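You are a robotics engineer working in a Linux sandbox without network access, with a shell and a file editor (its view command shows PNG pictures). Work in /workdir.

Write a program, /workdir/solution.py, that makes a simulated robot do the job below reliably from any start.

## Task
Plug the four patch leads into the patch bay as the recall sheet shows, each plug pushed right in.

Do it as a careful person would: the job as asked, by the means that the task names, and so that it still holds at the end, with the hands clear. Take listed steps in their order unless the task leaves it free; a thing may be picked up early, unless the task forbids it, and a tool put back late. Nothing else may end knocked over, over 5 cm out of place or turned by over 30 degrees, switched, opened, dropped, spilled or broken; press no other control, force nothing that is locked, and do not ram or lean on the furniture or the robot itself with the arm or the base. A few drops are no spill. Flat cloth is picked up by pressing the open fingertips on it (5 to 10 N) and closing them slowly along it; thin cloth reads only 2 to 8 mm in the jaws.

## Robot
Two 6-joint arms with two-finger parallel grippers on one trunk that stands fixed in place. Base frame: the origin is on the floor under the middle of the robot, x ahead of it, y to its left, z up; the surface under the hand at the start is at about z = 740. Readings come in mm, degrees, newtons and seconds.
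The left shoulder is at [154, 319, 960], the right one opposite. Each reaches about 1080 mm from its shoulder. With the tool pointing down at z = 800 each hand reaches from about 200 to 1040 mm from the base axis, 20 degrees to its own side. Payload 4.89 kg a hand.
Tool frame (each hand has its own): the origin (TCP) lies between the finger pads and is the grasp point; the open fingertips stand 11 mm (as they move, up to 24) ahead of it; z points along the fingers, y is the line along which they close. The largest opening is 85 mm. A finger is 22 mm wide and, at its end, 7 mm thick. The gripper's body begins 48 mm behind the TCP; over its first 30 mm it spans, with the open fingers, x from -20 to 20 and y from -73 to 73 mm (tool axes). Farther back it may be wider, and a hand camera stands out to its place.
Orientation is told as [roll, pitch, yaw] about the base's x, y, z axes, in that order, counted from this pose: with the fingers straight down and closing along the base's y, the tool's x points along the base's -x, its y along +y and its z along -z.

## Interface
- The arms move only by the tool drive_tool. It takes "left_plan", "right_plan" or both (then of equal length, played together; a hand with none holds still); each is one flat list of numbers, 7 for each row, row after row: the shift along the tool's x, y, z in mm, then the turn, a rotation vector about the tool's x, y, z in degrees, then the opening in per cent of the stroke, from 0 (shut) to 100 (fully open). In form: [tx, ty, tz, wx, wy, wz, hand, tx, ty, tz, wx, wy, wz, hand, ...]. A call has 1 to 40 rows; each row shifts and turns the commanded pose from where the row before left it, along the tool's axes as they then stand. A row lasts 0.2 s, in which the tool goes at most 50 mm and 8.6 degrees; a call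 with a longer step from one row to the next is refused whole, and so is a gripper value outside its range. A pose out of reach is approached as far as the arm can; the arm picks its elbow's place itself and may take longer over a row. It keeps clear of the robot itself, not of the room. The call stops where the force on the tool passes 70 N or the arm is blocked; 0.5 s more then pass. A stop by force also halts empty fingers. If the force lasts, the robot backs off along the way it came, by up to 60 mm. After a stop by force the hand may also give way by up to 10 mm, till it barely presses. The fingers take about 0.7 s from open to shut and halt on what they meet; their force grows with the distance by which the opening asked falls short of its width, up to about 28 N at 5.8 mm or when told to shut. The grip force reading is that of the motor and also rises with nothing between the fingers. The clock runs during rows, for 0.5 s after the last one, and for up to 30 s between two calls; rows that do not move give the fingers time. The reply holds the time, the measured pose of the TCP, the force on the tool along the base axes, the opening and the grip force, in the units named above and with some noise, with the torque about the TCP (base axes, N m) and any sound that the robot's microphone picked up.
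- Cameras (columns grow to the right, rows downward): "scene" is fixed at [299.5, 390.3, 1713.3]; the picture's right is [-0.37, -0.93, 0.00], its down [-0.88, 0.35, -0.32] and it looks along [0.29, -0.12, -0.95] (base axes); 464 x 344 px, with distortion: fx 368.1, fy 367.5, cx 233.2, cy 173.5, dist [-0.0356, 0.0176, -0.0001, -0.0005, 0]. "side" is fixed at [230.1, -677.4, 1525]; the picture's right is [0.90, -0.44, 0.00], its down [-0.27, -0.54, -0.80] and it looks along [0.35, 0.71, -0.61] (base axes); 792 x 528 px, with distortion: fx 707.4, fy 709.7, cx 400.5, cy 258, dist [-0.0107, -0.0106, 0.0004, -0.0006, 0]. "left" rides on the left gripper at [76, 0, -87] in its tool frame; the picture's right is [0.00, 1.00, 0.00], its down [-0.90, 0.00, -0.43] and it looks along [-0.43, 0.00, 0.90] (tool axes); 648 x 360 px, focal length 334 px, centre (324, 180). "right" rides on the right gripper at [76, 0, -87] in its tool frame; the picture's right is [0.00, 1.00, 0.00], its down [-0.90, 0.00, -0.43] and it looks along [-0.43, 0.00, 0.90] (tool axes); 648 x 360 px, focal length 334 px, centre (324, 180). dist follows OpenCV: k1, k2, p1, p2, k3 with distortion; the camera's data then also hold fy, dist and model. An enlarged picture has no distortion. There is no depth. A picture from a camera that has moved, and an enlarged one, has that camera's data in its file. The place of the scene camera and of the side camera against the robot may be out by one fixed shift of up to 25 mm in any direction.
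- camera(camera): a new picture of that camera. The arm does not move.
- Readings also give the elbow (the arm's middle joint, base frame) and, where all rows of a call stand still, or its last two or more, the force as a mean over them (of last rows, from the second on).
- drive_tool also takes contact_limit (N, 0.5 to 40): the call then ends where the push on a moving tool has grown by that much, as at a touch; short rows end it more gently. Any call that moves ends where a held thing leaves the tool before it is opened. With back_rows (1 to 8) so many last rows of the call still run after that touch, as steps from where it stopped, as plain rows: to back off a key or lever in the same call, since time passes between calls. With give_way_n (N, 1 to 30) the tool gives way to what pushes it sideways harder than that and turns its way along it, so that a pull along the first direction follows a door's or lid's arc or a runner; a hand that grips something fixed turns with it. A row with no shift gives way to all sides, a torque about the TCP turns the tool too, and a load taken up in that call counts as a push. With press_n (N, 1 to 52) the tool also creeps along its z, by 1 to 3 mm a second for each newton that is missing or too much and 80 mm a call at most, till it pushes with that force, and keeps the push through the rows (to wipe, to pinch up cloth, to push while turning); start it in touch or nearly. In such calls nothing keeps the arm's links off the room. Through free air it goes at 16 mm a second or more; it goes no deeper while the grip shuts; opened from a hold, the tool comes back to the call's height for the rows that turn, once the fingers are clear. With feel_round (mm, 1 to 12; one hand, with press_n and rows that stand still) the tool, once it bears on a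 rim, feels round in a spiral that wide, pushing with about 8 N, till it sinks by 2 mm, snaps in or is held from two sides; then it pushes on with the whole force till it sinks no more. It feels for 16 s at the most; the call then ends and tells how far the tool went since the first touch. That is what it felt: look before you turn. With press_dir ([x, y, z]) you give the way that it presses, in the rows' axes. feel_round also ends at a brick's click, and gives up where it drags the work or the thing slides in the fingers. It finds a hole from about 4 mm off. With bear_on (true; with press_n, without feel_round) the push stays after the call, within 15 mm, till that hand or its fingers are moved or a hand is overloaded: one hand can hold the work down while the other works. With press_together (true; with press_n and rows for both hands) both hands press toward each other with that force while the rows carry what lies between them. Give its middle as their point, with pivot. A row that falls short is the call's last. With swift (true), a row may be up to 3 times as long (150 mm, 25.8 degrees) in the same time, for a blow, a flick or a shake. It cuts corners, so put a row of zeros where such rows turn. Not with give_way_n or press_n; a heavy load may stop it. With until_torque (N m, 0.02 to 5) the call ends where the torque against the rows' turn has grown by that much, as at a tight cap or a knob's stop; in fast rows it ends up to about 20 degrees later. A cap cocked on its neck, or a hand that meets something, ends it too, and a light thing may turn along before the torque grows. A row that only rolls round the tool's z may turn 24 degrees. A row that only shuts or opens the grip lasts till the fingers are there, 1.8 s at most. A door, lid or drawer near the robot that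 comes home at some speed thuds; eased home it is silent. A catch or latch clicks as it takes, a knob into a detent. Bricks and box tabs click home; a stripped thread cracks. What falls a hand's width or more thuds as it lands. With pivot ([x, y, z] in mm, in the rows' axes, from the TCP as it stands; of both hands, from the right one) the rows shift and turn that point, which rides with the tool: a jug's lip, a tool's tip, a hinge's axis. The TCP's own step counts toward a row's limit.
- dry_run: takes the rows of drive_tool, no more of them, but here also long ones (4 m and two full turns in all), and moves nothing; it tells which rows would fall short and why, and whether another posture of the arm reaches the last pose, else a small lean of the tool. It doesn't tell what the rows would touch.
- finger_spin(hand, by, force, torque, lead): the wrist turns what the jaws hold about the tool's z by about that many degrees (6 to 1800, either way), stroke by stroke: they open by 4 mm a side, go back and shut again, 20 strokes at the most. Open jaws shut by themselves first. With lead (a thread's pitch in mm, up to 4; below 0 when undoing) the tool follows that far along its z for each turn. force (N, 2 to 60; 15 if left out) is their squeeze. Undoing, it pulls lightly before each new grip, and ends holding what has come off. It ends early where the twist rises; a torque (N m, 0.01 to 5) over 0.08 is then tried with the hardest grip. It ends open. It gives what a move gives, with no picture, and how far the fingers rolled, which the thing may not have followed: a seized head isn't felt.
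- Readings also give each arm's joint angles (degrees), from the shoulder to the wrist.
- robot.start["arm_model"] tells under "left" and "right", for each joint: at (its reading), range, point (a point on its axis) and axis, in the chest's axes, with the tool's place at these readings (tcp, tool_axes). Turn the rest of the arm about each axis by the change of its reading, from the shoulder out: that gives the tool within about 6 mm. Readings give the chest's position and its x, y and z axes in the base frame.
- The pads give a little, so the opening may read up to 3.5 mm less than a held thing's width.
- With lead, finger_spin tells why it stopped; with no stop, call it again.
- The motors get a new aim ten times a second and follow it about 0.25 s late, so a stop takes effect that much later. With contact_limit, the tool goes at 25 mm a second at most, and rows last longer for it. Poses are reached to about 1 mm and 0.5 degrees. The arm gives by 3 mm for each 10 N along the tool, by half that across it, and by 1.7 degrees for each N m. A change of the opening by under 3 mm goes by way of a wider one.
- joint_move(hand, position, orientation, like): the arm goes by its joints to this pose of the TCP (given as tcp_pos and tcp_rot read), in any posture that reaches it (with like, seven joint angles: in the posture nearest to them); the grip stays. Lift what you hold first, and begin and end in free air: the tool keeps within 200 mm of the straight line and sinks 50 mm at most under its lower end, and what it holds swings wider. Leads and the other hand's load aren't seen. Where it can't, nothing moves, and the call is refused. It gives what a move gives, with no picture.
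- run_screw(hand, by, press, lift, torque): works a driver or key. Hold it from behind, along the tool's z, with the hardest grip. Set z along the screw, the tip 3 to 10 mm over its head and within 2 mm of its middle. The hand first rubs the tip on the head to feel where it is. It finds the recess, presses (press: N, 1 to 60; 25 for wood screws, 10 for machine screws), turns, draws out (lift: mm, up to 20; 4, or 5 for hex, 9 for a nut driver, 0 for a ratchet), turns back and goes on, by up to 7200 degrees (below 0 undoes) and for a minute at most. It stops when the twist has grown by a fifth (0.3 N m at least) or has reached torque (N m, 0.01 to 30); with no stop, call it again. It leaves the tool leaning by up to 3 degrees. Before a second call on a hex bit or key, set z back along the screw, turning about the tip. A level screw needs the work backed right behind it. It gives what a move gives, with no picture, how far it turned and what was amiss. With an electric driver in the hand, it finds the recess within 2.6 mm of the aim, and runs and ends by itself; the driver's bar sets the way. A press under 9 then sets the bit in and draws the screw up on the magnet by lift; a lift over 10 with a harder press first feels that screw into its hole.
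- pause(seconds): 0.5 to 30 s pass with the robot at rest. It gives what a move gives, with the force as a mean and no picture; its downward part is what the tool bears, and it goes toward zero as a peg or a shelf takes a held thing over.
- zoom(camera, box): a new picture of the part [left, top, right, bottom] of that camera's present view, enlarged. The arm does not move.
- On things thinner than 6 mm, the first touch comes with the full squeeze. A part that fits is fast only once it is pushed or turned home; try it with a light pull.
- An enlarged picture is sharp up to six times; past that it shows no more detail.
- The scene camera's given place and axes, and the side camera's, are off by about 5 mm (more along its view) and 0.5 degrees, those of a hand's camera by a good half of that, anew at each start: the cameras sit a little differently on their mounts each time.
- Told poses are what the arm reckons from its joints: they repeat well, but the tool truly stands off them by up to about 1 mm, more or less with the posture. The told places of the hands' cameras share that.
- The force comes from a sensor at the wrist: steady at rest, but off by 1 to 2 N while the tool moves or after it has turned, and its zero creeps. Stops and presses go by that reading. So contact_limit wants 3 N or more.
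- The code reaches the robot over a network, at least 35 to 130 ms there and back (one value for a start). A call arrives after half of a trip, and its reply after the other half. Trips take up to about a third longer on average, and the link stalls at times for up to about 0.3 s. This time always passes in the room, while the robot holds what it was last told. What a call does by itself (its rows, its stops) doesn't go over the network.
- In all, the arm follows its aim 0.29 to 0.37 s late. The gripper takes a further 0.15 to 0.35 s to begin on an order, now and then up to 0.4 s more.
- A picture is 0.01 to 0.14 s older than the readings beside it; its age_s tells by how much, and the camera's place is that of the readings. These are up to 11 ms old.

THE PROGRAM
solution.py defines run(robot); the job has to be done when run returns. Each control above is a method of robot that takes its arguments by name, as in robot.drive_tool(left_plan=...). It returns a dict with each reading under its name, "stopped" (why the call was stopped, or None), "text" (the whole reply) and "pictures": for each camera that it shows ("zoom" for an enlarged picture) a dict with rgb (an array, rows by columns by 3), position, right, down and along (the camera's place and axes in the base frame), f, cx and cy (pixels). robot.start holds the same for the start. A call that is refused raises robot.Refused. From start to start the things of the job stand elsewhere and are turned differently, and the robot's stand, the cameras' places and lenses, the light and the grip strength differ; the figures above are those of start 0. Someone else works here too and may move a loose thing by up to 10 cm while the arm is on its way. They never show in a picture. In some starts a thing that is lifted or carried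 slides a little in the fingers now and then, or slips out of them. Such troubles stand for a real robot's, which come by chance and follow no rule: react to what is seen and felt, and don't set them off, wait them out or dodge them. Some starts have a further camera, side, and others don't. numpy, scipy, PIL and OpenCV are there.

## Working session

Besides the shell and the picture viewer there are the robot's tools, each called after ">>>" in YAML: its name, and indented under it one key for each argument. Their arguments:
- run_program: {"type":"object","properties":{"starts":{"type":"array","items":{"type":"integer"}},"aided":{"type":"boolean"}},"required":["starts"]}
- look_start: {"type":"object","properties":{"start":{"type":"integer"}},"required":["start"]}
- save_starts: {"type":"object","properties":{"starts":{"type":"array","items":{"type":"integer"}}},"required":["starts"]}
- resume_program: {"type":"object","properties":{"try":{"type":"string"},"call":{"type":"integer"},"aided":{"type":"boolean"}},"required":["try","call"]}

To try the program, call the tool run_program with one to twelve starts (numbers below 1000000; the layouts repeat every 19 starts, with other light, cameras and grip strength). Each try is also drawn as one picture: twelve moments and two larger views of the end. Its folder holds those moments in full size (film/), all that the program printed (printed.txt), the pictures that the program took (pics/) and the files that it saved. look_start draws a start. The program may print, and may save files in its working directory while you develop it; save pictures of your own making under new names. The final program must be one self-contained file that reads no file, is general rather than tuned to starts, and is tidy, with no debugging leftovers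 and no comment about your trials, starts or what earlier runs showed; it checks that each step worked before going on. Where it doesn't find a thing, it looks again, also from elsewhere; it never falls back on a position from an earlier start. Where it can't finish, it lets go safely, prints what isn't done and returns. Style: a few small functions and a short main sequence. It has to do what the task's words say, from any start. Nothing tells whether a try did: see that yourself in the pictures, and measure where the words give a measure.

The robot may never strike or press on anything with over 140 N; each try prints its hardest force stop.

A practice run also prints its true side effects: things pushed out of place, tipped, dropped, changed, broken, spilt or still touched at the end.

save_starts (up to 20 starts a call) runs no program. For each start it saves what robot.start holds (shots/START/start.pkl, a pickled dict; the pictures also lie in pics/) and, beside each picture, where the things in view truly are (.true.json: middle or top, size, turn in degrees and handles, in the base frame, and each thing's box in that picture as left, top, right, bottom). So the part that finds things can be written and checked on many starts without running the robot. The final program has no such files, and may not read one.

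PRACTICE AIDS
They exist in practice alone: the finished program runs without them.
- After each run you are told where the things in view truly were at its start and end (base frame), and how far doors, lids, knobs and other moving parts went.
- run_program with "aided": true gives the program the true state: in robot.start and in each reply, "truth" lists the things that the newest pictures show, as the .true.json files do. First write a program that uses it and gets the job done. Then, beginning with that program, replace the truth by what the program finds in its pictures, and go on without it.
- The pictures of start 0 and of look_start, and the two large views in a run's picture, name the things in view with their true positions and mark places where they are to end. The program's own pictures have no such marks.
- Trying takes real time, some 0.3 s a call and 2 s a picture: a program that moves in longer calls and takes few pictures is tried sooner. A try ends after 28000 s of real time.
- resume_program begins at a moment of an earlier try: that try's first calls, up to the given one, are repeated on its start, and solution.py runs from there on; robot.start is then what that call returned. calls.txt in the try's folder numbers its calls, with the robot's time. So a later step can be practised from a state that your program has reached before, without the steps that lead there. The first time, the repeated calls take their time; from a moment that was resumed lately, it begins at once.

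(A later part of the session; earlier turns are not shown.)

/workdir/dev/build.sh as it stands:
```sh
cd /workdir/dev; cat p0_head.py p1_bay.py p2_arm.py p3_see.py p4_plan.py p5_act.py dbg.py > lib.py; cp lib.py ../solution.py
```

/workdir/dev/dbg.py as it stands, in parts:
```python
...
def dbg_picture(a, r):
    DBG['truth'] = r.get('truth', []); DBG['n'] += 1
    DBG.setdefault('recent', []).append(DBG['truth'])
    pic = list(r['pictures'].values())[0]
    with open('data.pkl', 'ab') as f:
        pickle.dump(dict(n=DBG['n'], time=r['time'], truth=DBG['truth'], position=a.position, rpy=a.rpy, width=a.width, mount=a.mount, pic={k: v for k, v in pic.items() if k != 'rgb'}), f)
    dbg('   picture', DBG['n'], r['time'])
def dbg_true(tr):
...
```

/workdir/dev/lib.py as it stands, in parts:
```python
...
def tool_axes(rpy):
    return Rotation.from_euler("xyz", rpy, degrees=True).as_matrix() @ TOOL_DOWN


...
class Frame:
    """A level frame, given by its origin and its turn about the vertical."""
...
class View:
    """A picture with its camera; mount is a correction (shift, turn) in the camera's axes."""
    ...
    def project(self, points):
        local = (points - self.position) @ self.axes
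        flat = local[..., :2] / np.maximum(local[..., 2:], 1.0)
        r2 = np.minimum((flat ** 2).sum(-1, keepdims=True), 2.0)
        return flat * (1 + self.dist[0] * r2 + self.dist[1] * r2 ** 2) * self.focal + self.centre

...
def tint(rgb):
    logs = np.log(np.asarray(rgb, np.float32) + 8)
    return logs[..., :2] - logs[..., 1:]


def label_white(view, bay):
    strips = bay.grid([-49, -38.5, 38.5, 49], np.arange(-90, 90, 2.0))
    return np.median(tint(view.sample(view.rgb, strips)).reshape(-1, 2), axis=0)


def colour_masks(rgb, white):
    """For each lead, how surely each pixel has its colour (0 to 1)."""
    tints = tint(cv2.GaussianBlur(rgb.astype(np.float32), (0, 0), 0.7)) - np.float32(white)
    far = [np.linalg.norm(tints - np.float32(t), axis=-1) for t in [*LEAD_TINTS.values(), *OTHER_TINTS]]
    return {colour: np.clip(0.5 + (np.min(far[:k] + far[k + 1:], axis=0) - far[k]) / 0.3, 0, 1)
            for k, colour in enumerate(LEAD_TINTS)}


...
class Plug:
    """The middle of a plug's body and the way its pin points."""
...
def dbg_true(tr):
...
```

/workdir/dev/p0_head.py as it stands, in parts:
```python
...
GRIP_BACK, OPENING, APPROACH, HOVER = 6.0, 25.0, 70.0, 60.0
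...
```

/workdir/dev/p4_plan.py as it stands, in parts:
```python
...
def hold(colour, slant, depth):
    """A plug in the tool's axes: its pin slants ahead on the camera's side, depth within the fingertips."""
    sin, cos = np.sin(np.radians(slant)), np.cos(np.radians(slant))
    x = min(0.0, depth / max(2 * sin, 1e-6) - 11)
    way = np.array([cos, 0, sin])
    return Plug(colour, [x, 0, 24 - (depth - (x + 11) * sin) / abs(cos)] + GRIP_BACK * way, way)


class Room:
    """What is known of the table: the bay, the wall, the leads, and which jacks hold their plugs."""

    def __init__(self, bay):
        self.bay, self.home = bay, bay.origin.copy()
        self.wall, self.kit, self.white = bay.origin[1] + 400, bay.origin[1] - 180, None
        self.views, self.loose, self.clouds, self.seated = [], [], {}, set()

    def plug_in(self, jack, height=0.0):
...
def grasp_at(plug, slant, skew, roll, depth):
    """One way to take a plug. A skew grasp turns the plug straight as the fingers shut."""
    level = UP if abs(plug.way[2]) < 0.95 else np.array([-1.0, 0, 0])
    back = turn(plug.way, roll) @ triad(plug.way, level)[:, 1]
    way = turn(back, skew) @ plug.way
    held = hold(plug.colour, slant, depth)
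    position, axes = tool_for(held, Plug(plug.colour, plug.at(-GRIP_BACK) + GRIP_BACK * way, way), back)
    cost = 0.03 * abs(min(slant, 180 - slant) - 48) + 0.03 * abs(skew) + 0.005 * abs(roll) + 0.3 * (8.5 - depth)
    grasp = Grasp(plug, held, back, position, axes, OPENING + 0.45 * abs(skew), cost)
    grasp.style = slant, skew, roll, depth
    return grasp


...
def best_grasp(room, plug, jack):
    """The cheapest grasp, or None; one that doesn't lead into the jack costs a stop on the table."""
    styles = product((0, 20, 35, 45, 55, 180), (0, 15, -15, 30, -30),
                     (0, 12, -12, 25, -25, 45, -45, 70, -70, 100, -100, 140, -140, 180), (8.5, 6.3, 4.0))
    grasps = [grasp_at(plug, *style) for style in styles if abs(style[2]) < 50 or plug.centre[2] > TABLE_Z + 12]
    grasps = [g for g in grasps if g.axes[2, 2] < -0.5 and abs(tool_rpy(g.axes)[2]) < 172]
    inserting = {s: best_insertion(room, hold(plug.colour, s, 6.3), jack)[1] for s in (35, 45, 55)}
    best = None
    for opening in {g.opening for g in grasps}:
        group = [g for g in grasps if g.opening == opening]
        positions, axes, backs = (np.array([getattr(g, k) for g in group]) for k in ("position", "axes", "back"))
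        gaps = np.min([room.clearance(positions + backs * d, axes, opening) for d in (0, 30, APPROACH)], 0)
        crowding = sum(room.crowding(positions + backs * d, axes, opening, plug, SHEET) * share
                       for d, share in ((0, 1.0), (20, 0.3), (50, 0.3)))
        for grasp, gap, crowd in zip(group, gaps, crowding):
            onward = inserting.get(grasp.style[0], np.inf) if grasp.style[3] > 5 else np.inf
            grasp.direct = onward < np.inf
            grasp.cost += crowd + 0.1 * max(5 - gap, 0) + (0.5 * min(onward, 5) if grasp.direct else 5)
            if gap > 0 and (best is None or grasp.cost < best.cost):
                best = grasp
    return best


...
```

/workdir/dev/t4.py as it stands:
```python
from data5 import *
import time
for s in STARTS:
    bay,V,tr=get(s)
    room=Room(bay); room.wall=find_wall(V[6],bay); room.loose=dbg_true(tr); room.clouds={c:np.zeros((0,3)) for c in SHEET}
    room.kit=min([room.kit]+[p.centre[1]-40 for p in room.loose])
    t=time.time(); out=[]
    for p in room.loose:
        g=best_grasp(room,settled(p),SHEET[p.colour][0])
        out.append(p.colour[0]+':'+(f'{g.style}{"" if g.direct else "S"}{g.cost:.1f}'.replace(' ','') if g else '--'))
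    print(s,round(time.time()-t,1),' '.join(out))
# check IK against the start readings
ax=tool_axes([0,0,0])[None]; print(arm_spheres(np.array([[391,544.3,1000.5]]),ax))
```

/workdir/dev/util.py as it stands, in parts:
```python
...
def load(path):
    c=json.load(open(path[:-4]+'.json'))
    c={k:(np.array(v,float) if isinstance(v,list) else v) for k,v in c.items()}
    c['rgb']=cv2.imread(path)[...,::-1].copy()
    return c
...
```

```bash
cd /workdir/dev; python3 - <<'E'
s=open('p4_plan.py').read()
old=s[s.index('    sin, cos = np.sin(np.radians(slant))'):s.index('class Room')]
new='''    sin, cos = np.sin(np.radians(slant)), np.cos(np.radians(slant))
    inset = min(11.0, depth / max(2 * abs(sin), 1e-6))
    middle = np.array([(inset - 11) * np.sign(sin * cos), 0, 24 - (depth - inset * abs(sin)) / abs(cos)])
    return Plug(colour, middle + GRIP_BACK * np.array([cos, 0, sin]), [cos, 0, sin])


'''
s=s.replace(old,new)
s=s.replace('product((0, 20, 35, 45, 55, 180)','product((-30, 0, 20, 35, 45, 55, 155, 180, 210)').replace('(0, 12, -12, 25','(0, 8, -8, 25').replace('abs(min(slant, 180 - slant) - 48)','abs(min(abs(slant), abs(180 - slant)) - 48)')
s=s.replace('if abs(style[2]) < 50 or','if abs(style[2]) < 10 or')
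open('p4_plan.py','w').write(s)
E
sh build.sh; python3 t4.py | cut -c1-200 | head -12
```

```text
0 1.5 r:(35,0,0,6.3)1.1 r:(45,0,0,6.3)0.8 y:(-30,0,0,6.3)S6.2 y:(-30,15,0,6.3)S6.7 b:(-30,0,0,6.3)S6.2 b:(45,0,0,6.3)0.8 g:(45,0,0,6.3)0.8 g:(45,0,0,6.3)0.8
1 1.5 r:(35,0,0,6.3)1.1 r:(35,-15,0,6.3)1.5 y:(45,-30,0,6.3)1.7 y:(-30,30,0,6.3)S7.1 b:(45,0,0,6.3)0.8 b:(45,0,0,6.3)0.8 g:(45,0,0,6.3)0.8 g:(45,0,0,6.3)0.8
2 1.4 r:(35,30,0,6.3)2.0 r:(-30,0,0,6.3)S6.2 y:(45,0,0,6.3)0.8 y:(45,0,0,6.3)0.8 b:(55,30,0,6.3)2.2 b:(45,0,0,6.3)0.8 g:(45,0,0,6.3)0.8 g:(45,0,0,6.3)0.8
3 1.4 r:(45,15,0,6.3)1.4 r:(45,0,0,6.3)0.8 y:(45,-15,0,6.3)1.2 y:(55,-15,0,6.3)1.3 b:(45,0,0,6.3)0.8 b:(45,0,0,6.3)0.8 g:(45,0,0,6.3)0.8 g:(45,0,0,6.3)0.8
5 1.5 r:(35,0,0,6.3)1.1 r:(35,0,0,6.3)1.1 y:(-30,0,0,6.3)S6.2 y:(-30,15,0,6.3)S6.7 b:(45,30,0,6.3)1.7 b:(35,0,0,6.3)1.1 g:(45,0,0,6.3)0.8 g:(45,0,0,6.3)0.8
6 1.6 r:(45,0,0,6.3)0.8 r:(45,-15,0,6.3)1.2 y:(45,0,0,6.3)0.8 y:(55,-15,0,6.3)1.3 b:(55,30,0,6.3)2.2 b:(45,0,0,6.3)0.8 g:(45,0,0,6.3)0.8 g:(45,0,0,6.3)0.8
7 1.6 r:(45,0,0,6.3)0.8 r:(45,0,0,6.3)0.8 y:(-30,0,0,6.3)S6.2 y:(-30,15,0,6.3)S6.7 b:(45,0,0,6.3)0.8 b:(45,0,0,6.3)0.8 g:(45,0,0,6.3)0.8 g:(45,0,0,6.3)0.8
9 1.5 r:(45,0,0,6.3)0.8 r:(45,0,0,6.3)0.8 y:(35,-30,0,6.3)2.0 y:-- b:(45,0,0,6.3)0.8 b:(45,0,0,6.3)0.8 g:(45,0,0,6.3)0.8 g:(45,0,0,6.3)0.8
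11 1.6 r:(35,0,0,6.3)1.1 r:(35,0,0,6.3)1.1 y:(45,-15,0,6.3)1.2 y:(55,-15,0,6.3)1.5 b:(45,0,0,6.3)0.8 b:(45,0,0,6.3)0.8 g:(45,0,0,6.3)0.8 g:(45,0,0,6.3)0.8
14 1.3 r:(45,30,0,6.3)1.7 r:(45,0,0,6.3)0.8 y:(-30,0,0,6.3)S6.2 y:(-30,0,0,6.3)S6.2 b:(-30,0,0,6.3)S6.2 b:(35,0,0,6.3)1.1 g:(45,0,0,6.3)0.8
16 1.2 r:(35,0,0,6.3)1.1 r:(45,0,0,6.3)0.8 y:(45,-15,0,6.3)1.2 y:(45,-30,0,6.3)1.7 g:(45,0,0,6.3)0.8 g:(45,0,0,6.3)0.8
18 1.6 r:(35,0,0,6.3)1.1 r:(35,0,0,6.3)1.1 y:(45,0,0,6.3)0.8 y:(45,-15,0,6.3)1.2 b:-- b:(45,0,0,6.3)0.8 g:(45,0,0,6.3)0.8 g:(45,0,0,6.3)1.0
```

>>> run_program:
  starts: [1]
  aided: true

```text
start 1: the program crashed; ended at 12 s after 4 calls; force stops 0; side effects: none; picture: runs/007_start1/film.png
truly, at the start (base frame, mm): red patch lead middle [680.0, 480.0, 744.0]; red plug middle [596.0, 402.0, 747.0], turned -84.0 degrees; red plug middle [571.0, 443.0, 747.0], turned -107.0 degrees; yellow patch lead middle [750.0, 571.0, 744.0]; yellow plug middle [640.0, 537.0, 747.0], turned -112.0 degrees; yellow plug middle [636.0, 585.0, 747.0], turned 110.0 degrees; blue patch lead middle [591.0, 255.0, 744.0]; blue plug middle [639.0, 150.0, 747.0], turned -147.0 degrees; blue plug middle [593.0, 139.0, 747.0], turned -8.0 degrees; green patch lead middle [527.0, 209.0, 744.0]; green plug middle [539.0, 94.0, 747.0], turned -19.0 degrees; green plug middle [492.0, 100.0, 747.0], turned -20.0 degrees; thumb nut middle [525.0, 0.0, 747.0], turned 90.0 degrees; slider cap middle [590.0, 0.0, 747.0], turned -90.0 degrees; knob middle [525.0, -55.0, 748.0], turned -90.0 degrees; thumb nut middle [590.0, -55.0, 747.0], turned 90.0 degrees
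truly, at the end (base frame, mm): red patch lead middle [680.0, 480.0, 744.0]; red plug middle [596.0, 402.0, 747.0], turned -84.0 degrees; red plug middle [571.0, 443.0, 747.0], turned -107.0 degrees; yellow patch lead middle [750.0, 571.0, 744.0]; yellow plug middle [640.0, 537.0, 747.0], turned -112.0 degrees; yellow plug middle [636.0, 585.0, 747.0], turned 110.0 degrees; blue patch lead middle [591.0, 255.0, 744.0]; blue plug middle [639.0, 150.0, 747.0], turned -147.0 degrees; blue plug middle [593.0, 139.0, 747.0], turned -8.0 degrees; green patch lead middle [527.0, 209.0, 744.0]; green plug middle [539.0, 94.0, 747.0], turned -19.0 degrees; green plug middle [492.0, 100.0, 747.0], turned -20.0 degrees; patch bay middle [757.0, 232.0, 766.0], turned -92.0 degrees; oscillator module middle [720.0, 0.0, 763.0], turned -90.0 degrees; slider cap middle [590.0, 0.0, 747.0], turned -90.0 degrees; thumb nut middle [525.0, 0.0, 747.0], turned 90.0 degrees
Traceback (most recent call last):
  File "solution.py", line 737, in run
    room = find_bay(robot, hand)
  File "solution.py", line 623, in find_bay
    pictures.append(hand.look().picture)
                    ~~~~~~~~~^^
  File "solution.py", line 223, in look
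    dbg_picture(self, reply)
    ~~~~~~~~~~~^^^^^^^^^^^^^
  File "solution.py", line 770, in dbg_picture
    pickle.dump(dict(n=DBG['n'], time=r['time'], truth=DBG['truth'], position=a.position, rpy=a.rpy, width=a.width, mount=a.mount, pic={k: v for k, v in pic.items() if k != 'rgb'}), f)
                                      ~^^^^^^^^
KeyError: 'time'
```

```bash
cd /workdir/dev; sed -i "s/time=r\['time'\], truth/truth/; s/DBG\['n'\], r\['time'\])/DBG['n'])/" dbg.py; sh build.sh
```

```text
(no output)
```

>>> run_program:
  starts: [1]
  aided: true

```text
start 1: the program ran to its end; ended at 544 s after 263 calls; force stops 0; side effects: none; picture: runs/008_start1/film.png
truly, at the start (base frame, mm): red patch lead middle [680.0, 480.0, 744.0]; red plug middle [596.0, 402.0, 747.0], turned -84.0 degrees; red plug middle [571.0, 443.0, 747.0], turned -107.0 degrees; yellow patch lead middle [750.0, 571.0, 744.0]; yellow plug middle [640.0, 537.0, 747.0], turned -112.0 degrees; yellow plug middle [636.0, 585.0, 747.0], turned 110.0 degrees; blue patch lead middle [591.0, 255.0, 744.0]; blue plug middle [639.0, 150.0, 747.0], turned -147.0 degrees; blue plug middle [593.0, 139.0, 747.0], turned -8.0 degrees; green patch lead middle [527.0, 209.0, 744.0]; green plug middle [539.0, 94.0, 747.0], turned -19.0 degrees; green plug middle [492.0, 100.0, 747.0], turned -20.0 degrees; thumb nut middle [525.0, 0.0, 747.0], turned 90.0 degrees; slider cap middle [590.0, 0.0, 747.0], turned -90.0 degrees; knob middle [525.0, -55.0, 748.0], turned -90.0 degrees; thumb nut middle [590.0, -55.0, 747.0], turned 90.0 degrees
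truly, at the end (base frame, mm): red patch lead middle [854.0, 351.0, 744.0]; red plug middle [773.0, 265.0, 747.0], turned 116.0 degrees; red plug middle [729.0, 353.0, 747.0], turned -89.0 degrees; yellow patch lead middle [727.0, 227.0, 798.0]; yellow plug middle [677.0, 267.0, 796.0], turned -33.0 degrees; yellow plug middle [732.0, 292.0, 749.0], turned -27.0 degrees; blue patch lead middle [684.0, 258.0, 883.0]; blue plug middle [662.0, 233.0, 796.0], turned -21.0 degrees; blue plug middle [622.0, 251.0, 796.0], turned -28.0 degrees; green patch lead middle [845.0, 96.0, 763.0]; green plug middle [815.0, 132.0, 747.0], turned -22.0 degrees; green plug middle [763.0, 166.0, 747.0], turned 20.0 degrees; patch bay middle [642.0, 242.0, 766.0], turned -114.0 degrees; power board middle [585.0, -265.0, 747.0], turned -88.0 degrees
['BASS', 'CH 1', 'CH 3', 'KEYS', 'MIC']
```

```bash
cd /workdir; grep -v '^   \.\|picture\|travel True\|travel 0 0' runs/008_start1/log.txt | cut -c1-230 | grep -v '^SURVEY\|option' | head -90
```

```text
travel 0 51.0
travel 0 57.1
travel 0 34.1
travel 0 56.4
calib [757.1 231.9 788.6  -1.9  -0.3  -0.6  -3.1  -0.    0.5  -0.3] [10, 10, 9, 9] 0.12808545899761725 0.3340901643859778
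travel 0 -160.9
travel 0 -78.8
travel 0 112.1
travel 0 62.7
JOB BASS <yellow [649.  537.8 747. ] [-100.   -9.    0.] q1.00> (45, -30, 0, 6.3) True
travel 0 33.7
close look <yellow [649.  537.8 747. ] [-100.   -9.    0.] q1.00> -> <yellow [650.5 537.9 748.3] [-99.  -8.  -7.] q0.95> 0.97842807 true <yellow [649.  537.8 747. ] [-100.   -9.    0.] q1.00>
in hand: expected <yellow [-2.3  0.  23.8] [71.  0. 71.] q1.00> seen <yellow [ 0.5 -1.4 22.6] [70. -1. 72.] q0.84> true <yellow [-0.4 -0.5 25.6] [73. -3. 68.] q1.00>
insert BASS back [-99.9   3.2  -0. ] 0.0056349186104057486
travel 0 32.3
in hand: expected <yellow [-2.3  0.  23.8] [71.  0. 71.] q1.00> seen <yellow [ 1.2 -1.2 25.4] [65. -1. 76.] q1.00> true <yellow [-0.4 -0.5 25.8] [71.  0. 71.] q1.00>
pressed [-0.3  0.3  3.8] heard: snap
in hand: expected <yellow [-2.3  0.  23.8] [71.  0. 71.] q1.00> seen <yellow [ 0.9 -1.  25.1] [70.  0. 72.] q0.98> true <yellow [-0.2 -0.5 26. ] [71. -0. 70.] q1.00>
travel detour -192.3
travel 0 -86.0
travel 0 158.1
travel 0 108.7
JOB CH 3 <yellow [694.6 411.8 776. ] [-51.  36. -78.] q1.00> (45, 0, 0, 8.5) True
travel 0 50.7
close look <yellow [694.6 411.8 776. ] [-51.  36. -78.] q1.00> -> <yellow [692.4 412.1 777.1] [-54.  38. -75.] q0.97> 0.9917916 true <yellow [694.6 411.8 776. ] [-51.  36. -78.] q1.00>
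in hand: expected <yellow [-0.7  0.  22.2] [71.  0. 71.] q1.00> seen <yellow [ 2.3 -0.8 19.4] [64.  1. 77.] q0.98> true <yellow [-0.2 -0.4 22.8] [71.  0. 70.] q1.00>
insert CH 3 back [-99.9   3.2  -0. ] 0.0056349186104057486
travel 0 50.2
in hand: expected <yellow [-0.7  0.  22.2] [71.  0. 71.] q1.00> seen <yellow [ 1.2 -0.9 23. ] [64.  0. 77.] q0.95> true <yellow [ 0.3  0.1 23. ] [73.  3. 68.] q1.00>
pressed [-0.6  0.3  1.8] heard: snap
in hand: expected <yellow [-0.7  0.  22.2] [71.  0. 71.] q1.00> seen <yellow [ 1.3 -1.  22.2] [69. -1. 72.] q0.94> true <yellow [ 0.1 -0.3 23.2] [74. -1. 67.] q1.00>
travel detour -192.3
travel 0 -85.1
travel 0 158.1
travel 0 108.7
JOB KEYS <blue [636.9 158.7 747. ] [ 24. -97.   0.] q1.00> (45, 0, 0, 6.3) True
travel 0 47.4
close look <blue [636.9 158.7 747. ] [ 24. -97.   0.] q1.00> -> <blue [636.8 161.  745.9] [ 25. -97.  -2.] q0.95> 0.99644065 true <blue [636.9 158.7 747. ] [ 24. -97.   0.] q1.00>
in hand: expected <blue [-2.3  0.  23.8] [71.  0. 71.] q1.00> seen <blue [-3.3  0.  23.7] [64.  1. 76.] q1.00> true <blue [-2.3 -0.2 24.1] [71. -0. 71.] q1.00>
insert KEYS back [-99.9   3.2  -0. ] 0.019949684092457787
travel 0 65.4
in hand: expected <blue [-2.3  0.  23.8] [71.  0. 71.] q1.00> seen <blue [-8.3 -0.5 26.8] [74. -0. 68.] q0.61> true <blue [-2.7  0.  22.9] [71.  0. 71.] q1.00>
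pressed [-0.8  0.1 -0.4] heard: snap
in hand: expected <blue [-2.3  0.  23.8] [71.  0. 71.] q1.00> seen <blue [-4.3 -1.1 25.4] [61.  0. 79.] q0.85> true <blue [-2.6 -0.3 23.2] [75. -0. 66.] q1.00>
travel detour -192.3
travel 0 -87.2
travel 0 158.1
travel 0 108.7
JOB CH 1 <blue [685.7 287.4 773.5] [-63. -27. -72.] q1.00> (45, 0, 25, 8.5) True
travel 0 64.8
close look <blue [685.7 287.4 773.5] [-63. -27. -72.] q1.00> -> <blue [685.9 286.9 772.1] [-56. -29. -77.] q0.94> 0.9519114 true <blue [685.7 287.4 773.5] [-63. -27. -72.] q1.00>
in hand: expected <blue [-0.7  0.  22.2] [71.  0. 71.] q1.00> seen <blue [-1.3 -0.8 24.5] [70. -1. 71.] q0.69> true <blue [-1.2 -0.1 23.2] [70. -3. 71.] q1.00>
insert CH 1 back [-99.9   3.2  -0. ] 0.0056349186104057486
travel 0 70.7
in hand: expected <blue [-0.7  0.  22.2] [71.  0. 71.] q1.00> seen <blue [-9.4 -0.9 24.4] [73.  3. 68.] q0.53> true <blue [-0.4 -0.4 23.3] [73.  0. 68.] q1.00>
pressed [-1.5  0.4  1.2] heard: snap
in hand: expected <blue [-0.7  0.  22.2] [71.  0. 71.] q1.00> seen <blue [-1.8 -0.9 24.3] [68. -0. 73.] q0.66> true <blue [-0.8 -0.2 23.1] [74. -0. 67.] q1.00>
travel detour -192.3
travel 0 -86.1
travel 0 158.1
travel 0 108.7
JOB MIC <red [597.6 399.7 747. ] [-95. -30.   0.] q1.00> (45, 0, 0, 6.3) True
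travel 0 39.3
close look <red [597.6 399.7 747. ] [-95. -30.   0.] q1.00> -> <red [598.5 400.  747.3] [-96. -29.  -0.] q0.98> 0.9945162 true <red [597.6 399.7 747. ] [-95. -30.   0.] q1.00>
in hand: expected <red [-2.3  0.  23.8] [71.  0. 71.] q1.00> seen <red [-1.7 -1.1 23.5] [70.  0. 71.] q0.92> true <red [-2.  -0.1 24.1] [71. -0. 71.] q1.00>
insert MIC back [-99.9   3.2  -0. ] 0.019949684092462762
travel 0 38.6
in hand: expected <red [-2.3  0.  23.8] [71.  0. 71.] q1.00> seen <red [-1.  -0.9 24.6] [64.  1. 77.] q1.00> true <red [-2.1 -0.4 24.3] [73.  3. 68.] q1.00>
pressed [-0.4  0.4  0.7] heard: snap
in hand: expected <red [-2.3  0.  23.8] [71.  0. 71.] q1.00> seen <red [-0.8 -1.  23.2] [69. -1. 72.] q0.93> true <red [-1.8 -0.7 24.1] [75. -0. 66.] q1.00>
travel detour -192.3
travel 0 -85.6
travel 0 158.1
travel 0 108.7
JOB AMP <green [540.1 102.9 747. ] [-12. -99.   0.] q1.00> (45, 0, 0, 6.3) True
travel 0 39.1
close look <green [540.1 102.9 747. ] [-12. -99.   0.] q1.00> -> <green [540.6 104.  746.2] [-11. -99.   1.] q0.99> 0.98397493 true <green [540.1 102.9 747. ] [-12. -99.   0.] q1.00>
in hand: expected <green [-2.3  0.  23.8] [71.  0. 71.] q1.00> seen <green [-1.2 -0.3 22. ] [63. -1. 78.] q0.99> true <green [-2.1 -0.1 23.8] [71.  0. 71.] q1.00>
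insert AMP back [-99.9   3.2  -0. ] 0.10772226903874618
travel 0 40.8
in hand: expected <green [-2.3  0.  23.8] [71.  0. 71.] q1.00> seen <green [-2.6 -1.3 24.5] [61. -1. 79.] q0.97> true <green [-2.5 -0.6 23.7] [71.  1. 70.] q1.00>
pressed [ 0.9  2.  14.3] 
pressed again [ 0.4  2.2 11.9] 
in hand: expected <green [-2.3  0.  23.8] [71.  0. 71.] q1.00> seen <green [-9.7  0.4 28.1] [85.  5. 53.] q0.18> true <green [-1.9 -0.3 24.1] [71. -1. 71.] q1.00>
travel detour -192.3
travel 0 -86.7
travel 0 158.1
travel 0 108.7
JOB AMP <green [774.7 157.3 815. ] [   3.   -3. -100.] q1.00> (45, 0, 0, 8.5) True
travel 0 13.4
```

View /workdir/runs/008_start1/film.png

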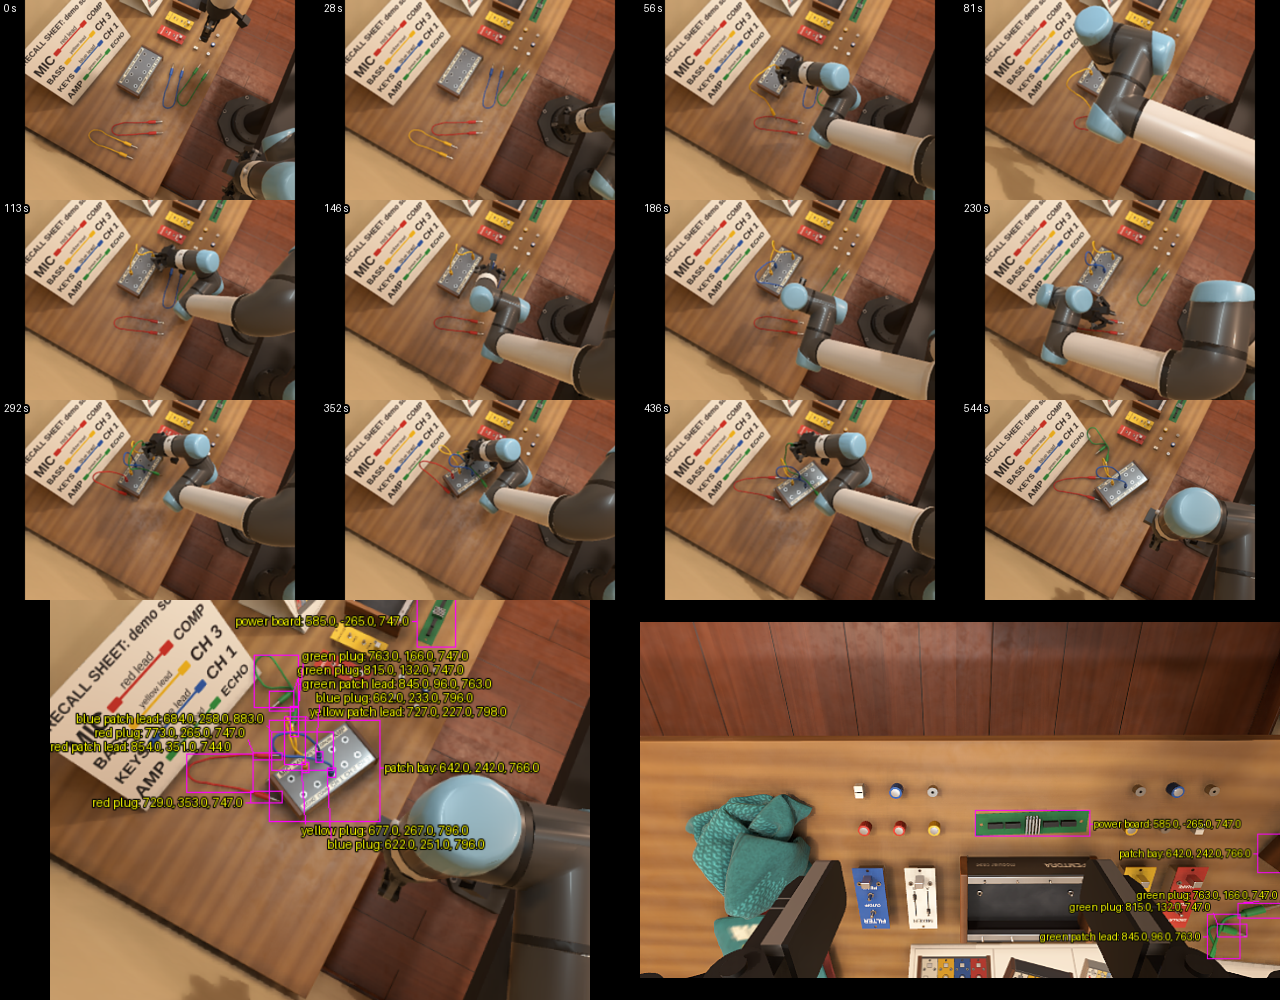

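```bash
cd /workdir; grep -n 'JOB\|TROUBLE\|pressed' runs/008_start1/log.txt | cut -c1-150 | tail -22; awk '/JOB AMP/{c++} c==1' runs/008_start1/log.txt | cut -c1-330 | grep -v 'option\|in hand' | head -40; grep -c picture runs/008_start1/log.txt
```

```text
102:pressed [-0.6  0.3  1.8] heard: snap
126:JOB KEYS <blue [636.9 158.7 747. ] [ 24. -97.   0.] q1.00> (45, 0, 0, 6.3) True
146:pressed [-0.8  0.1 -0.4] heard: snap
169:JOB CH 1 <blue [685.7 287.4 773.5] [-63. -27. -72.] q1.00> (45, 0, 25, 8.5) True
189:pressed [-1.5  0.4  1.2] heard: snap
211:JOB MIC <red [597.6 399.7 747. ] [-95. -30.   0.] q1.00> (45, 0, 0, 6.3) True
231:pressed [-0.4  0.4  0.7] heard: snap
251:JOB AMP <green [540.1 102.9 747. ] [-12. -99.   0.] q1.00> (45, 0, 0, 6.3) True
271:pressed [ 0.9  2.  14.3] 
273:pressed again [ 0.4  2.2 11.9] 
293:JOB AMP <green [774.7 157.3 815. ] [   3.   -3. -100.] q1.00> (45, 0, 0, 8.5) True
313:pressed [-1.6 -1.7  1.6] 
315:pressed again [-1.3 -2.3 -4.3] 
335:JOB COMP <red [766.7 279.  805. ] [   3.    0. -100.] q1.00> (45, 0, 25, 8.5) True
355:pressed [ 1.3 -1.3 21.8] 
357:pressed again [ 0.9 -1.9 16.9] 
377:JOB AMP <green [699.  160.7 816. ] [   0.    3. -100.] q1.00> (45, 0, 8, 8.5) True
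397:pressed [ -4.2  -4.2 -20.3] 
399:pressed again [ -4.7  -4.4 -20.8] 
418:JOB AMP <green [558.2 250.3 771.8] [-80.  29. -53.] q1.00> (45, 0, 0, 8.5) True
438:pressed [ -3.3   5.  -20.7] 
440:pressed again [ -1.6   5.3 -22.1] 
JOB AMP <green [540.1 102.9 747. ] [-12. -99.   0.] q1.00> (45, 0, 0, 6.3) True
travel 0 39.1
   . 276.5 l [540.5 116.8 836.2] [ 0.1 45.1 82.9] F [-0.3  1.9 -0.5] w 24.8 0.0 []  
   picture 54
close look <green [540.1 102.9 747. ] [-12. -99.   0.] q1.00> -> <green [540.6 104.  746.2] [-11. -99.   1.] q0.99> 0.98397493 true <green [540.1 102.9 747. ] [-12. -99.   0.] q1.00>
   . 278.5 l [542.3 118.1 777.8] [ 0.1 45.1 82.9] F [ 0.3  1.3 -0.7] w 24.8 0.1 []  
   . 280.2 l [542.  118.2 765.4] [ 0.1 45.1 83.4] F [-0.2  0.1  0.8] w 24.8 0.1 ['contact_limit']  
   . 282.0 l [542.  118.2 765.4] [ 0.1 45.1 83.4] F [-0.5  0.4  0.4] w 14.0 26.0 []  
   . 283.9 l [541.8 118.2 835.3] [ 0.1 45.1 83.4] F [-0.2 -0.1  0.3] w 14.0 27.4 []  
   picture 55
insert AMP back [-99.9   3.2  -0. ] 0.10772226903874618
travel 0 40.8
   . 289.6 l [715.3 159.3 922.2] [  0.2 -45.1  -2. ] F [-0.9 -1.9 -0.5] w 14.0 26.5 []  
   . 291.5 l [758.4 158.3 878.9] [ -0.5 -45.3  -1.5] F [-0.7 -1.6  0.2] w 14.0 26.8 []  
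   picture 56
   picture 57
   . 293.9 l [758.2 158.1 853. ] [  0.3 -45.   -2.1] F [1.6 0.3 3.4] w 14.0 26.9 ['contact_limit']  
   . 299.1 l [759.2 159.9 833.1] [ -1.3 -44.1  -3.2] F [1.  0.7 1.7] w 14.0 26.6 ['press_n', 'press_dir', 'feel_round'] stopped in row 5 (left hand): it sank and bears again, or is held from two sides; the commanded pose is now the measured one ['the left tool went since the first touch: [0.9, 2.1, -12.9]']
pressed [ 0.9  2.  14.3] 
   . 302.2 l [758.7 160.1 830.7] [ -1.3 -45.   -3.2] F [-0.9  0.7 18. ] w 14.0 26.9 ['press_n', 'press_dir']  
pressed again [ 0.4  2.2 11.9] 
   picture 58
   . 304.9 l [758.5 159.9 831.2] [ -1.2 -44.7  -3.4] F [ 1.5 -1.7  1.7] w 24.3 0.0 []  
   . 307.0 l [682.1 166.3 899.2] [ -1.4 -44.4  -2.9] F [ 1.   0.1 -0.3] w 24.3 0.0 []  
travel detour -192.3
   . 310.8 l [401.6 285.5 849.9] [  0.1 -27.9  -0.2] F [ 1.  -0.2  0.9] w 0.0 21.7 []  
   picture 59
travel 0 -86.7
   . 314.4 l [ 442.5  158.5 1076.4] [20.2  0.   0. ] F [ 1.  -0.5  0.4] w 0.0 22.2 []  
   picture 60
travel 0 158.1
   . 317.3 l [ 606.1  322.7 1049.8] [ 0.  13.8  0.3] F [ 1.5 -0.8  1.2] w 0.0 22.0 []  
   picture 61
travel 0 108.7
   . 320.0 l [ 448.5  402.4 1089.7] [-0.2  0.4 -0.1] F [ 1.1 -1.3  0.2] w 0.0 21.0 []  
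   picture 62
SURVEY wall 677.9365073654753 kit 51.936507365475336 [<red [774.1 357.9 772.4] [-68. -21. -71.] q1.00>, <green [774.7 157.3 815. ] [   3.   -3. -100.] q1.00>, <green [685.8 206.2 774.9] [-53. -35. -77.] q1.00>] {'red': 393, 'yellow': 0, 'blue': 0, 'green': 0}
98
```

```bash
cd /workdir; cat > dev/rd.py <<'E'
import pickle,glob,cv2,sys,numpy as np
def records(d):
    out=[]
    with open(d+'/data.pkl','rb') as f:
        while True:
            try: out.append(pickle.load(f))
            except EOFError: break
    fs=[f for f in sorted(glob.glob(d+'/pics/*.png'),key=lambda f:int(f.split('/')[-1].split('_')[0])) if not f.split('/')[-1].startswith('000_') and f.endswith(('_left.png','_zoom.png'))]
    fs=fs[-len(out):]
    for r,f in zip(out,fs): r['file']=f
    return out
def pic(r):
    p=dict(r['pic']); p['rgb']=cv2.imread(r['file'])[...,::-1].copy(); return p
def montage(ims,cols,sc,name='/workdir/dev/m.png'):
    ims=[cv2.resize(i,None,fx=sc,fy=sc,interpolation=cv2.INTER_AREA) for i in ims]
    while len(ims)%cols: ims.append(ims[0]*0)
    cv2.imwrite(name,np.vstack([np.hstack(ims[i:i+cols]) for i in range(0,len(ims),cols)]))
if __name__=='__main__':
    R=records(sys.argv[1]); ims=[]
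    for n in sys.argv[4:]:
        im=cv2.imread(R[int(n)-1]['file']); cv2.putText(im,n,(5,25),0,0.8,(0,255,255),2); ims.append(im)
    montage(ims,int(sys.argv[2]),float(sys.argv[3]))
E
python3 dev/rd.py runs/008_start1 3 0.8 14 15 16 26 27 36 46 47 52 56 57 58
```

```text
(no output)
```

View /workdir/dev/m.png

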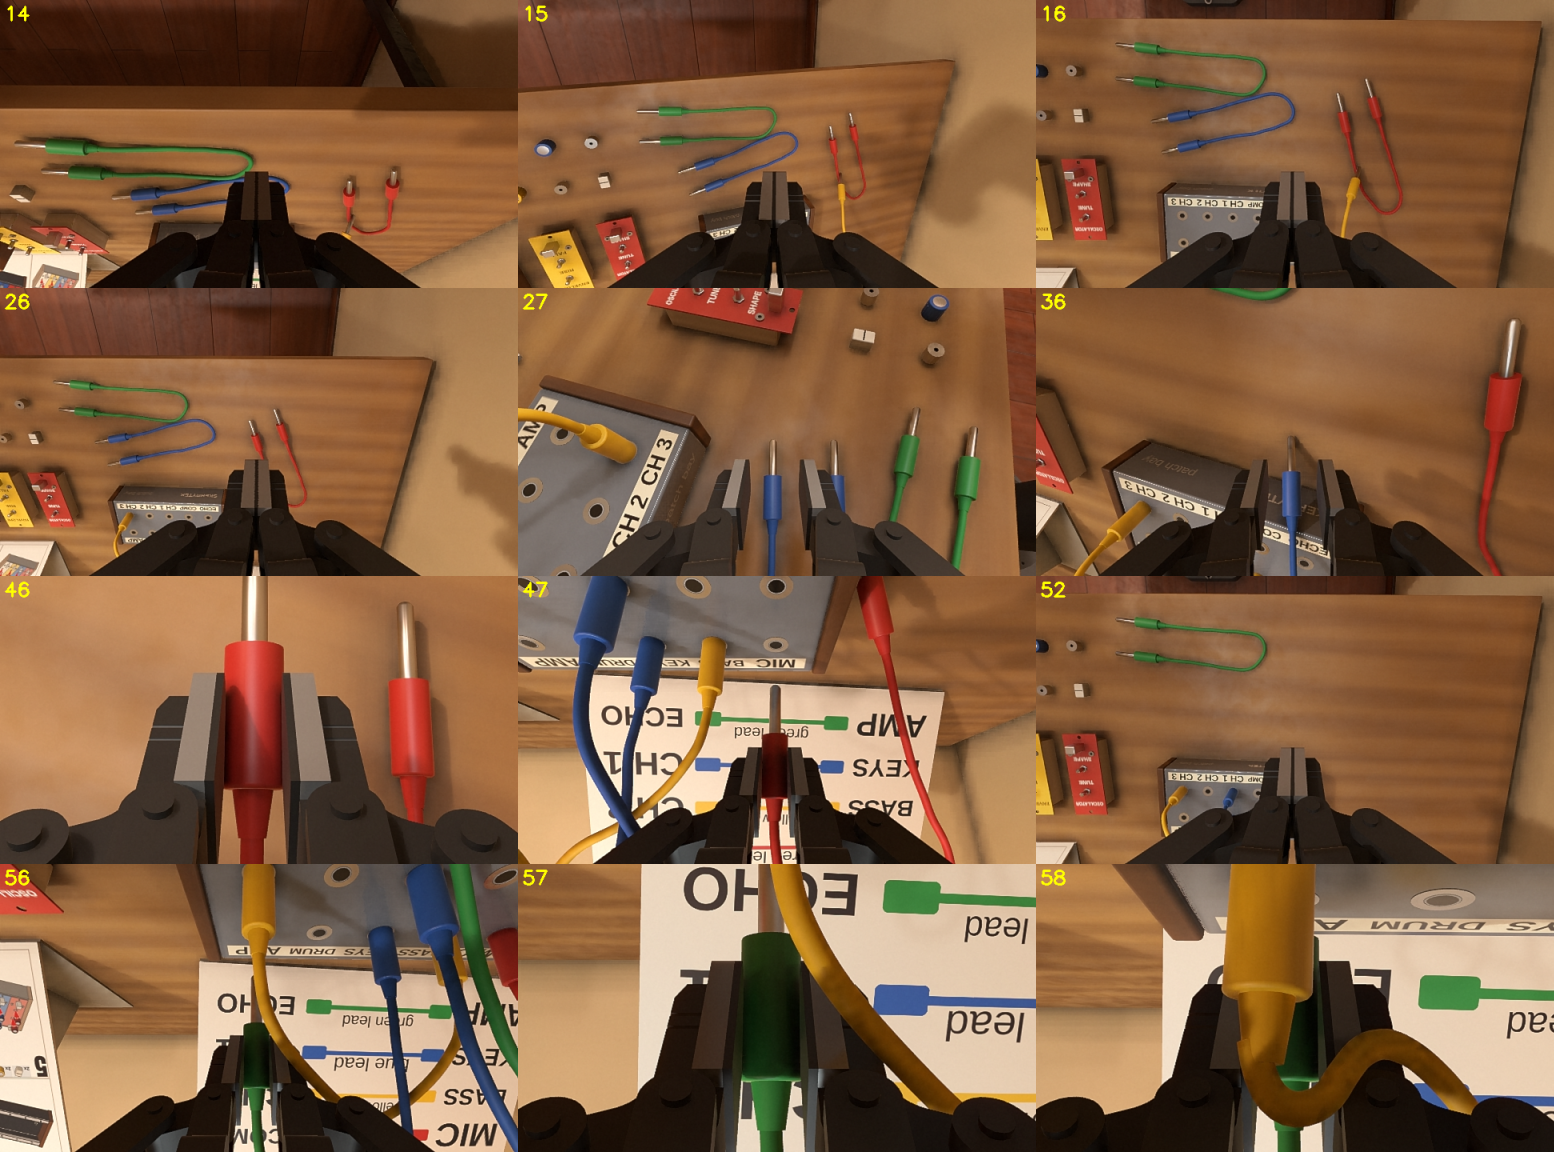

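```bash
cd /workdir/dev; cat > t5.py <<'E'
from lib import *
import lib
from rd import *
lib.dbg=lambda *a:None
R=records('../runs/008_start1')
bay=Frame([757.1,231.9,788.6],-1.9); mount=R[10]['mount']
white=label_white(View(pic(R[0]),mount),bay)
ims=[]
for r in R[:60]:
    if r['pic']['f']>400:
        v=View(pic(r),mount); ax=tool_axes(r['rpy'])
        P=min(dbg_true(r['truth']),key=lambda p:np.linalg.norm(p.centre-r['position']))
        m=colour_masks(v.rgb,white)[P.colour]
        sl=(slice(40,360),slice(264,384))
        a=np.uint8(255*(v.rgb[sl][...,::-1]/255)**0.6); 
        ims.append(np.vstack([a,np.uint8(255*m[sl])[...,None].repeat(3,2)]))
        px=v.project(P.centre).astype(int); print(r['n'],P.colour,v.rgb[px[1]-5:px[1]+5,px[0]-5:px[0]+5].mean((0,1)), np.round(tint(v.rgb[px[1]-5:px[1]+5,px[0]-5:px[0]+5].mean((0,1)))-white,2).tolist())
montage(ims[:13],13,1.0)
E
python3 t5.py
```

```text
10 yellow [154.  111.2  58.3] [0.25999999046325684, 0.46000000834465027]
12 yellow [74.4 44.7  5.9] [0.4000000059604645, 1.2000000476837158]
13 yellow [72.1 45.8  8.7] [0.3499999940395355, 1.0399999618530273]
19 yellow [110.8  63.1   8. ] [0.46000000834465027, 1.3700000047683716]
21 yellow [72.  41.1  4. ] [0.4399999976158142, 1.2899999618530273]
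22 yellow [69.7 42.9  5.2] [0.3700000047683716, 1.2200000286102295]
28 blue [ 99.  125.4 178.4] [-0.27000001072883606, -0.46000000834465027]
30 blue [18.  19.8 30.7] [-0.11999999731779099, -0.44999998807907104]
31 blue [13.9 17.9 30.7] [-0.2199999988079071, -0.5299999713897705]
37 blue [34.2 41.6 63.8] [-0.20999999344348907, -0.5]
39 blue [17.7 17.2 22.5] [-0.029999999329447746, -0.3199999928474426]
40 blue [19.4 22.2 32.4] [-0.15000000596046448, -0.41999998688697815]
46 red [196.9  76.3  70.2] [0.8399999737739563, -0.05000000074505806]
48 red [56.7 11.2  5.6] [1.1699999570846558, 0.2199999988079071]
49 red [47.4  9.7  5.6] [1.090000033378601, 0.14000000059604645]
55 green [ 91.5 135.6  94.5] [-0.41999998688697815, 0.20999999344348907]
57 green [19.1 33.2  9.8] [-0.4699999988079071, 0.7099999785423279]
58 green [113.6  64.9   6. ] [0.46000000834465027, 1.5299999713897705]
```

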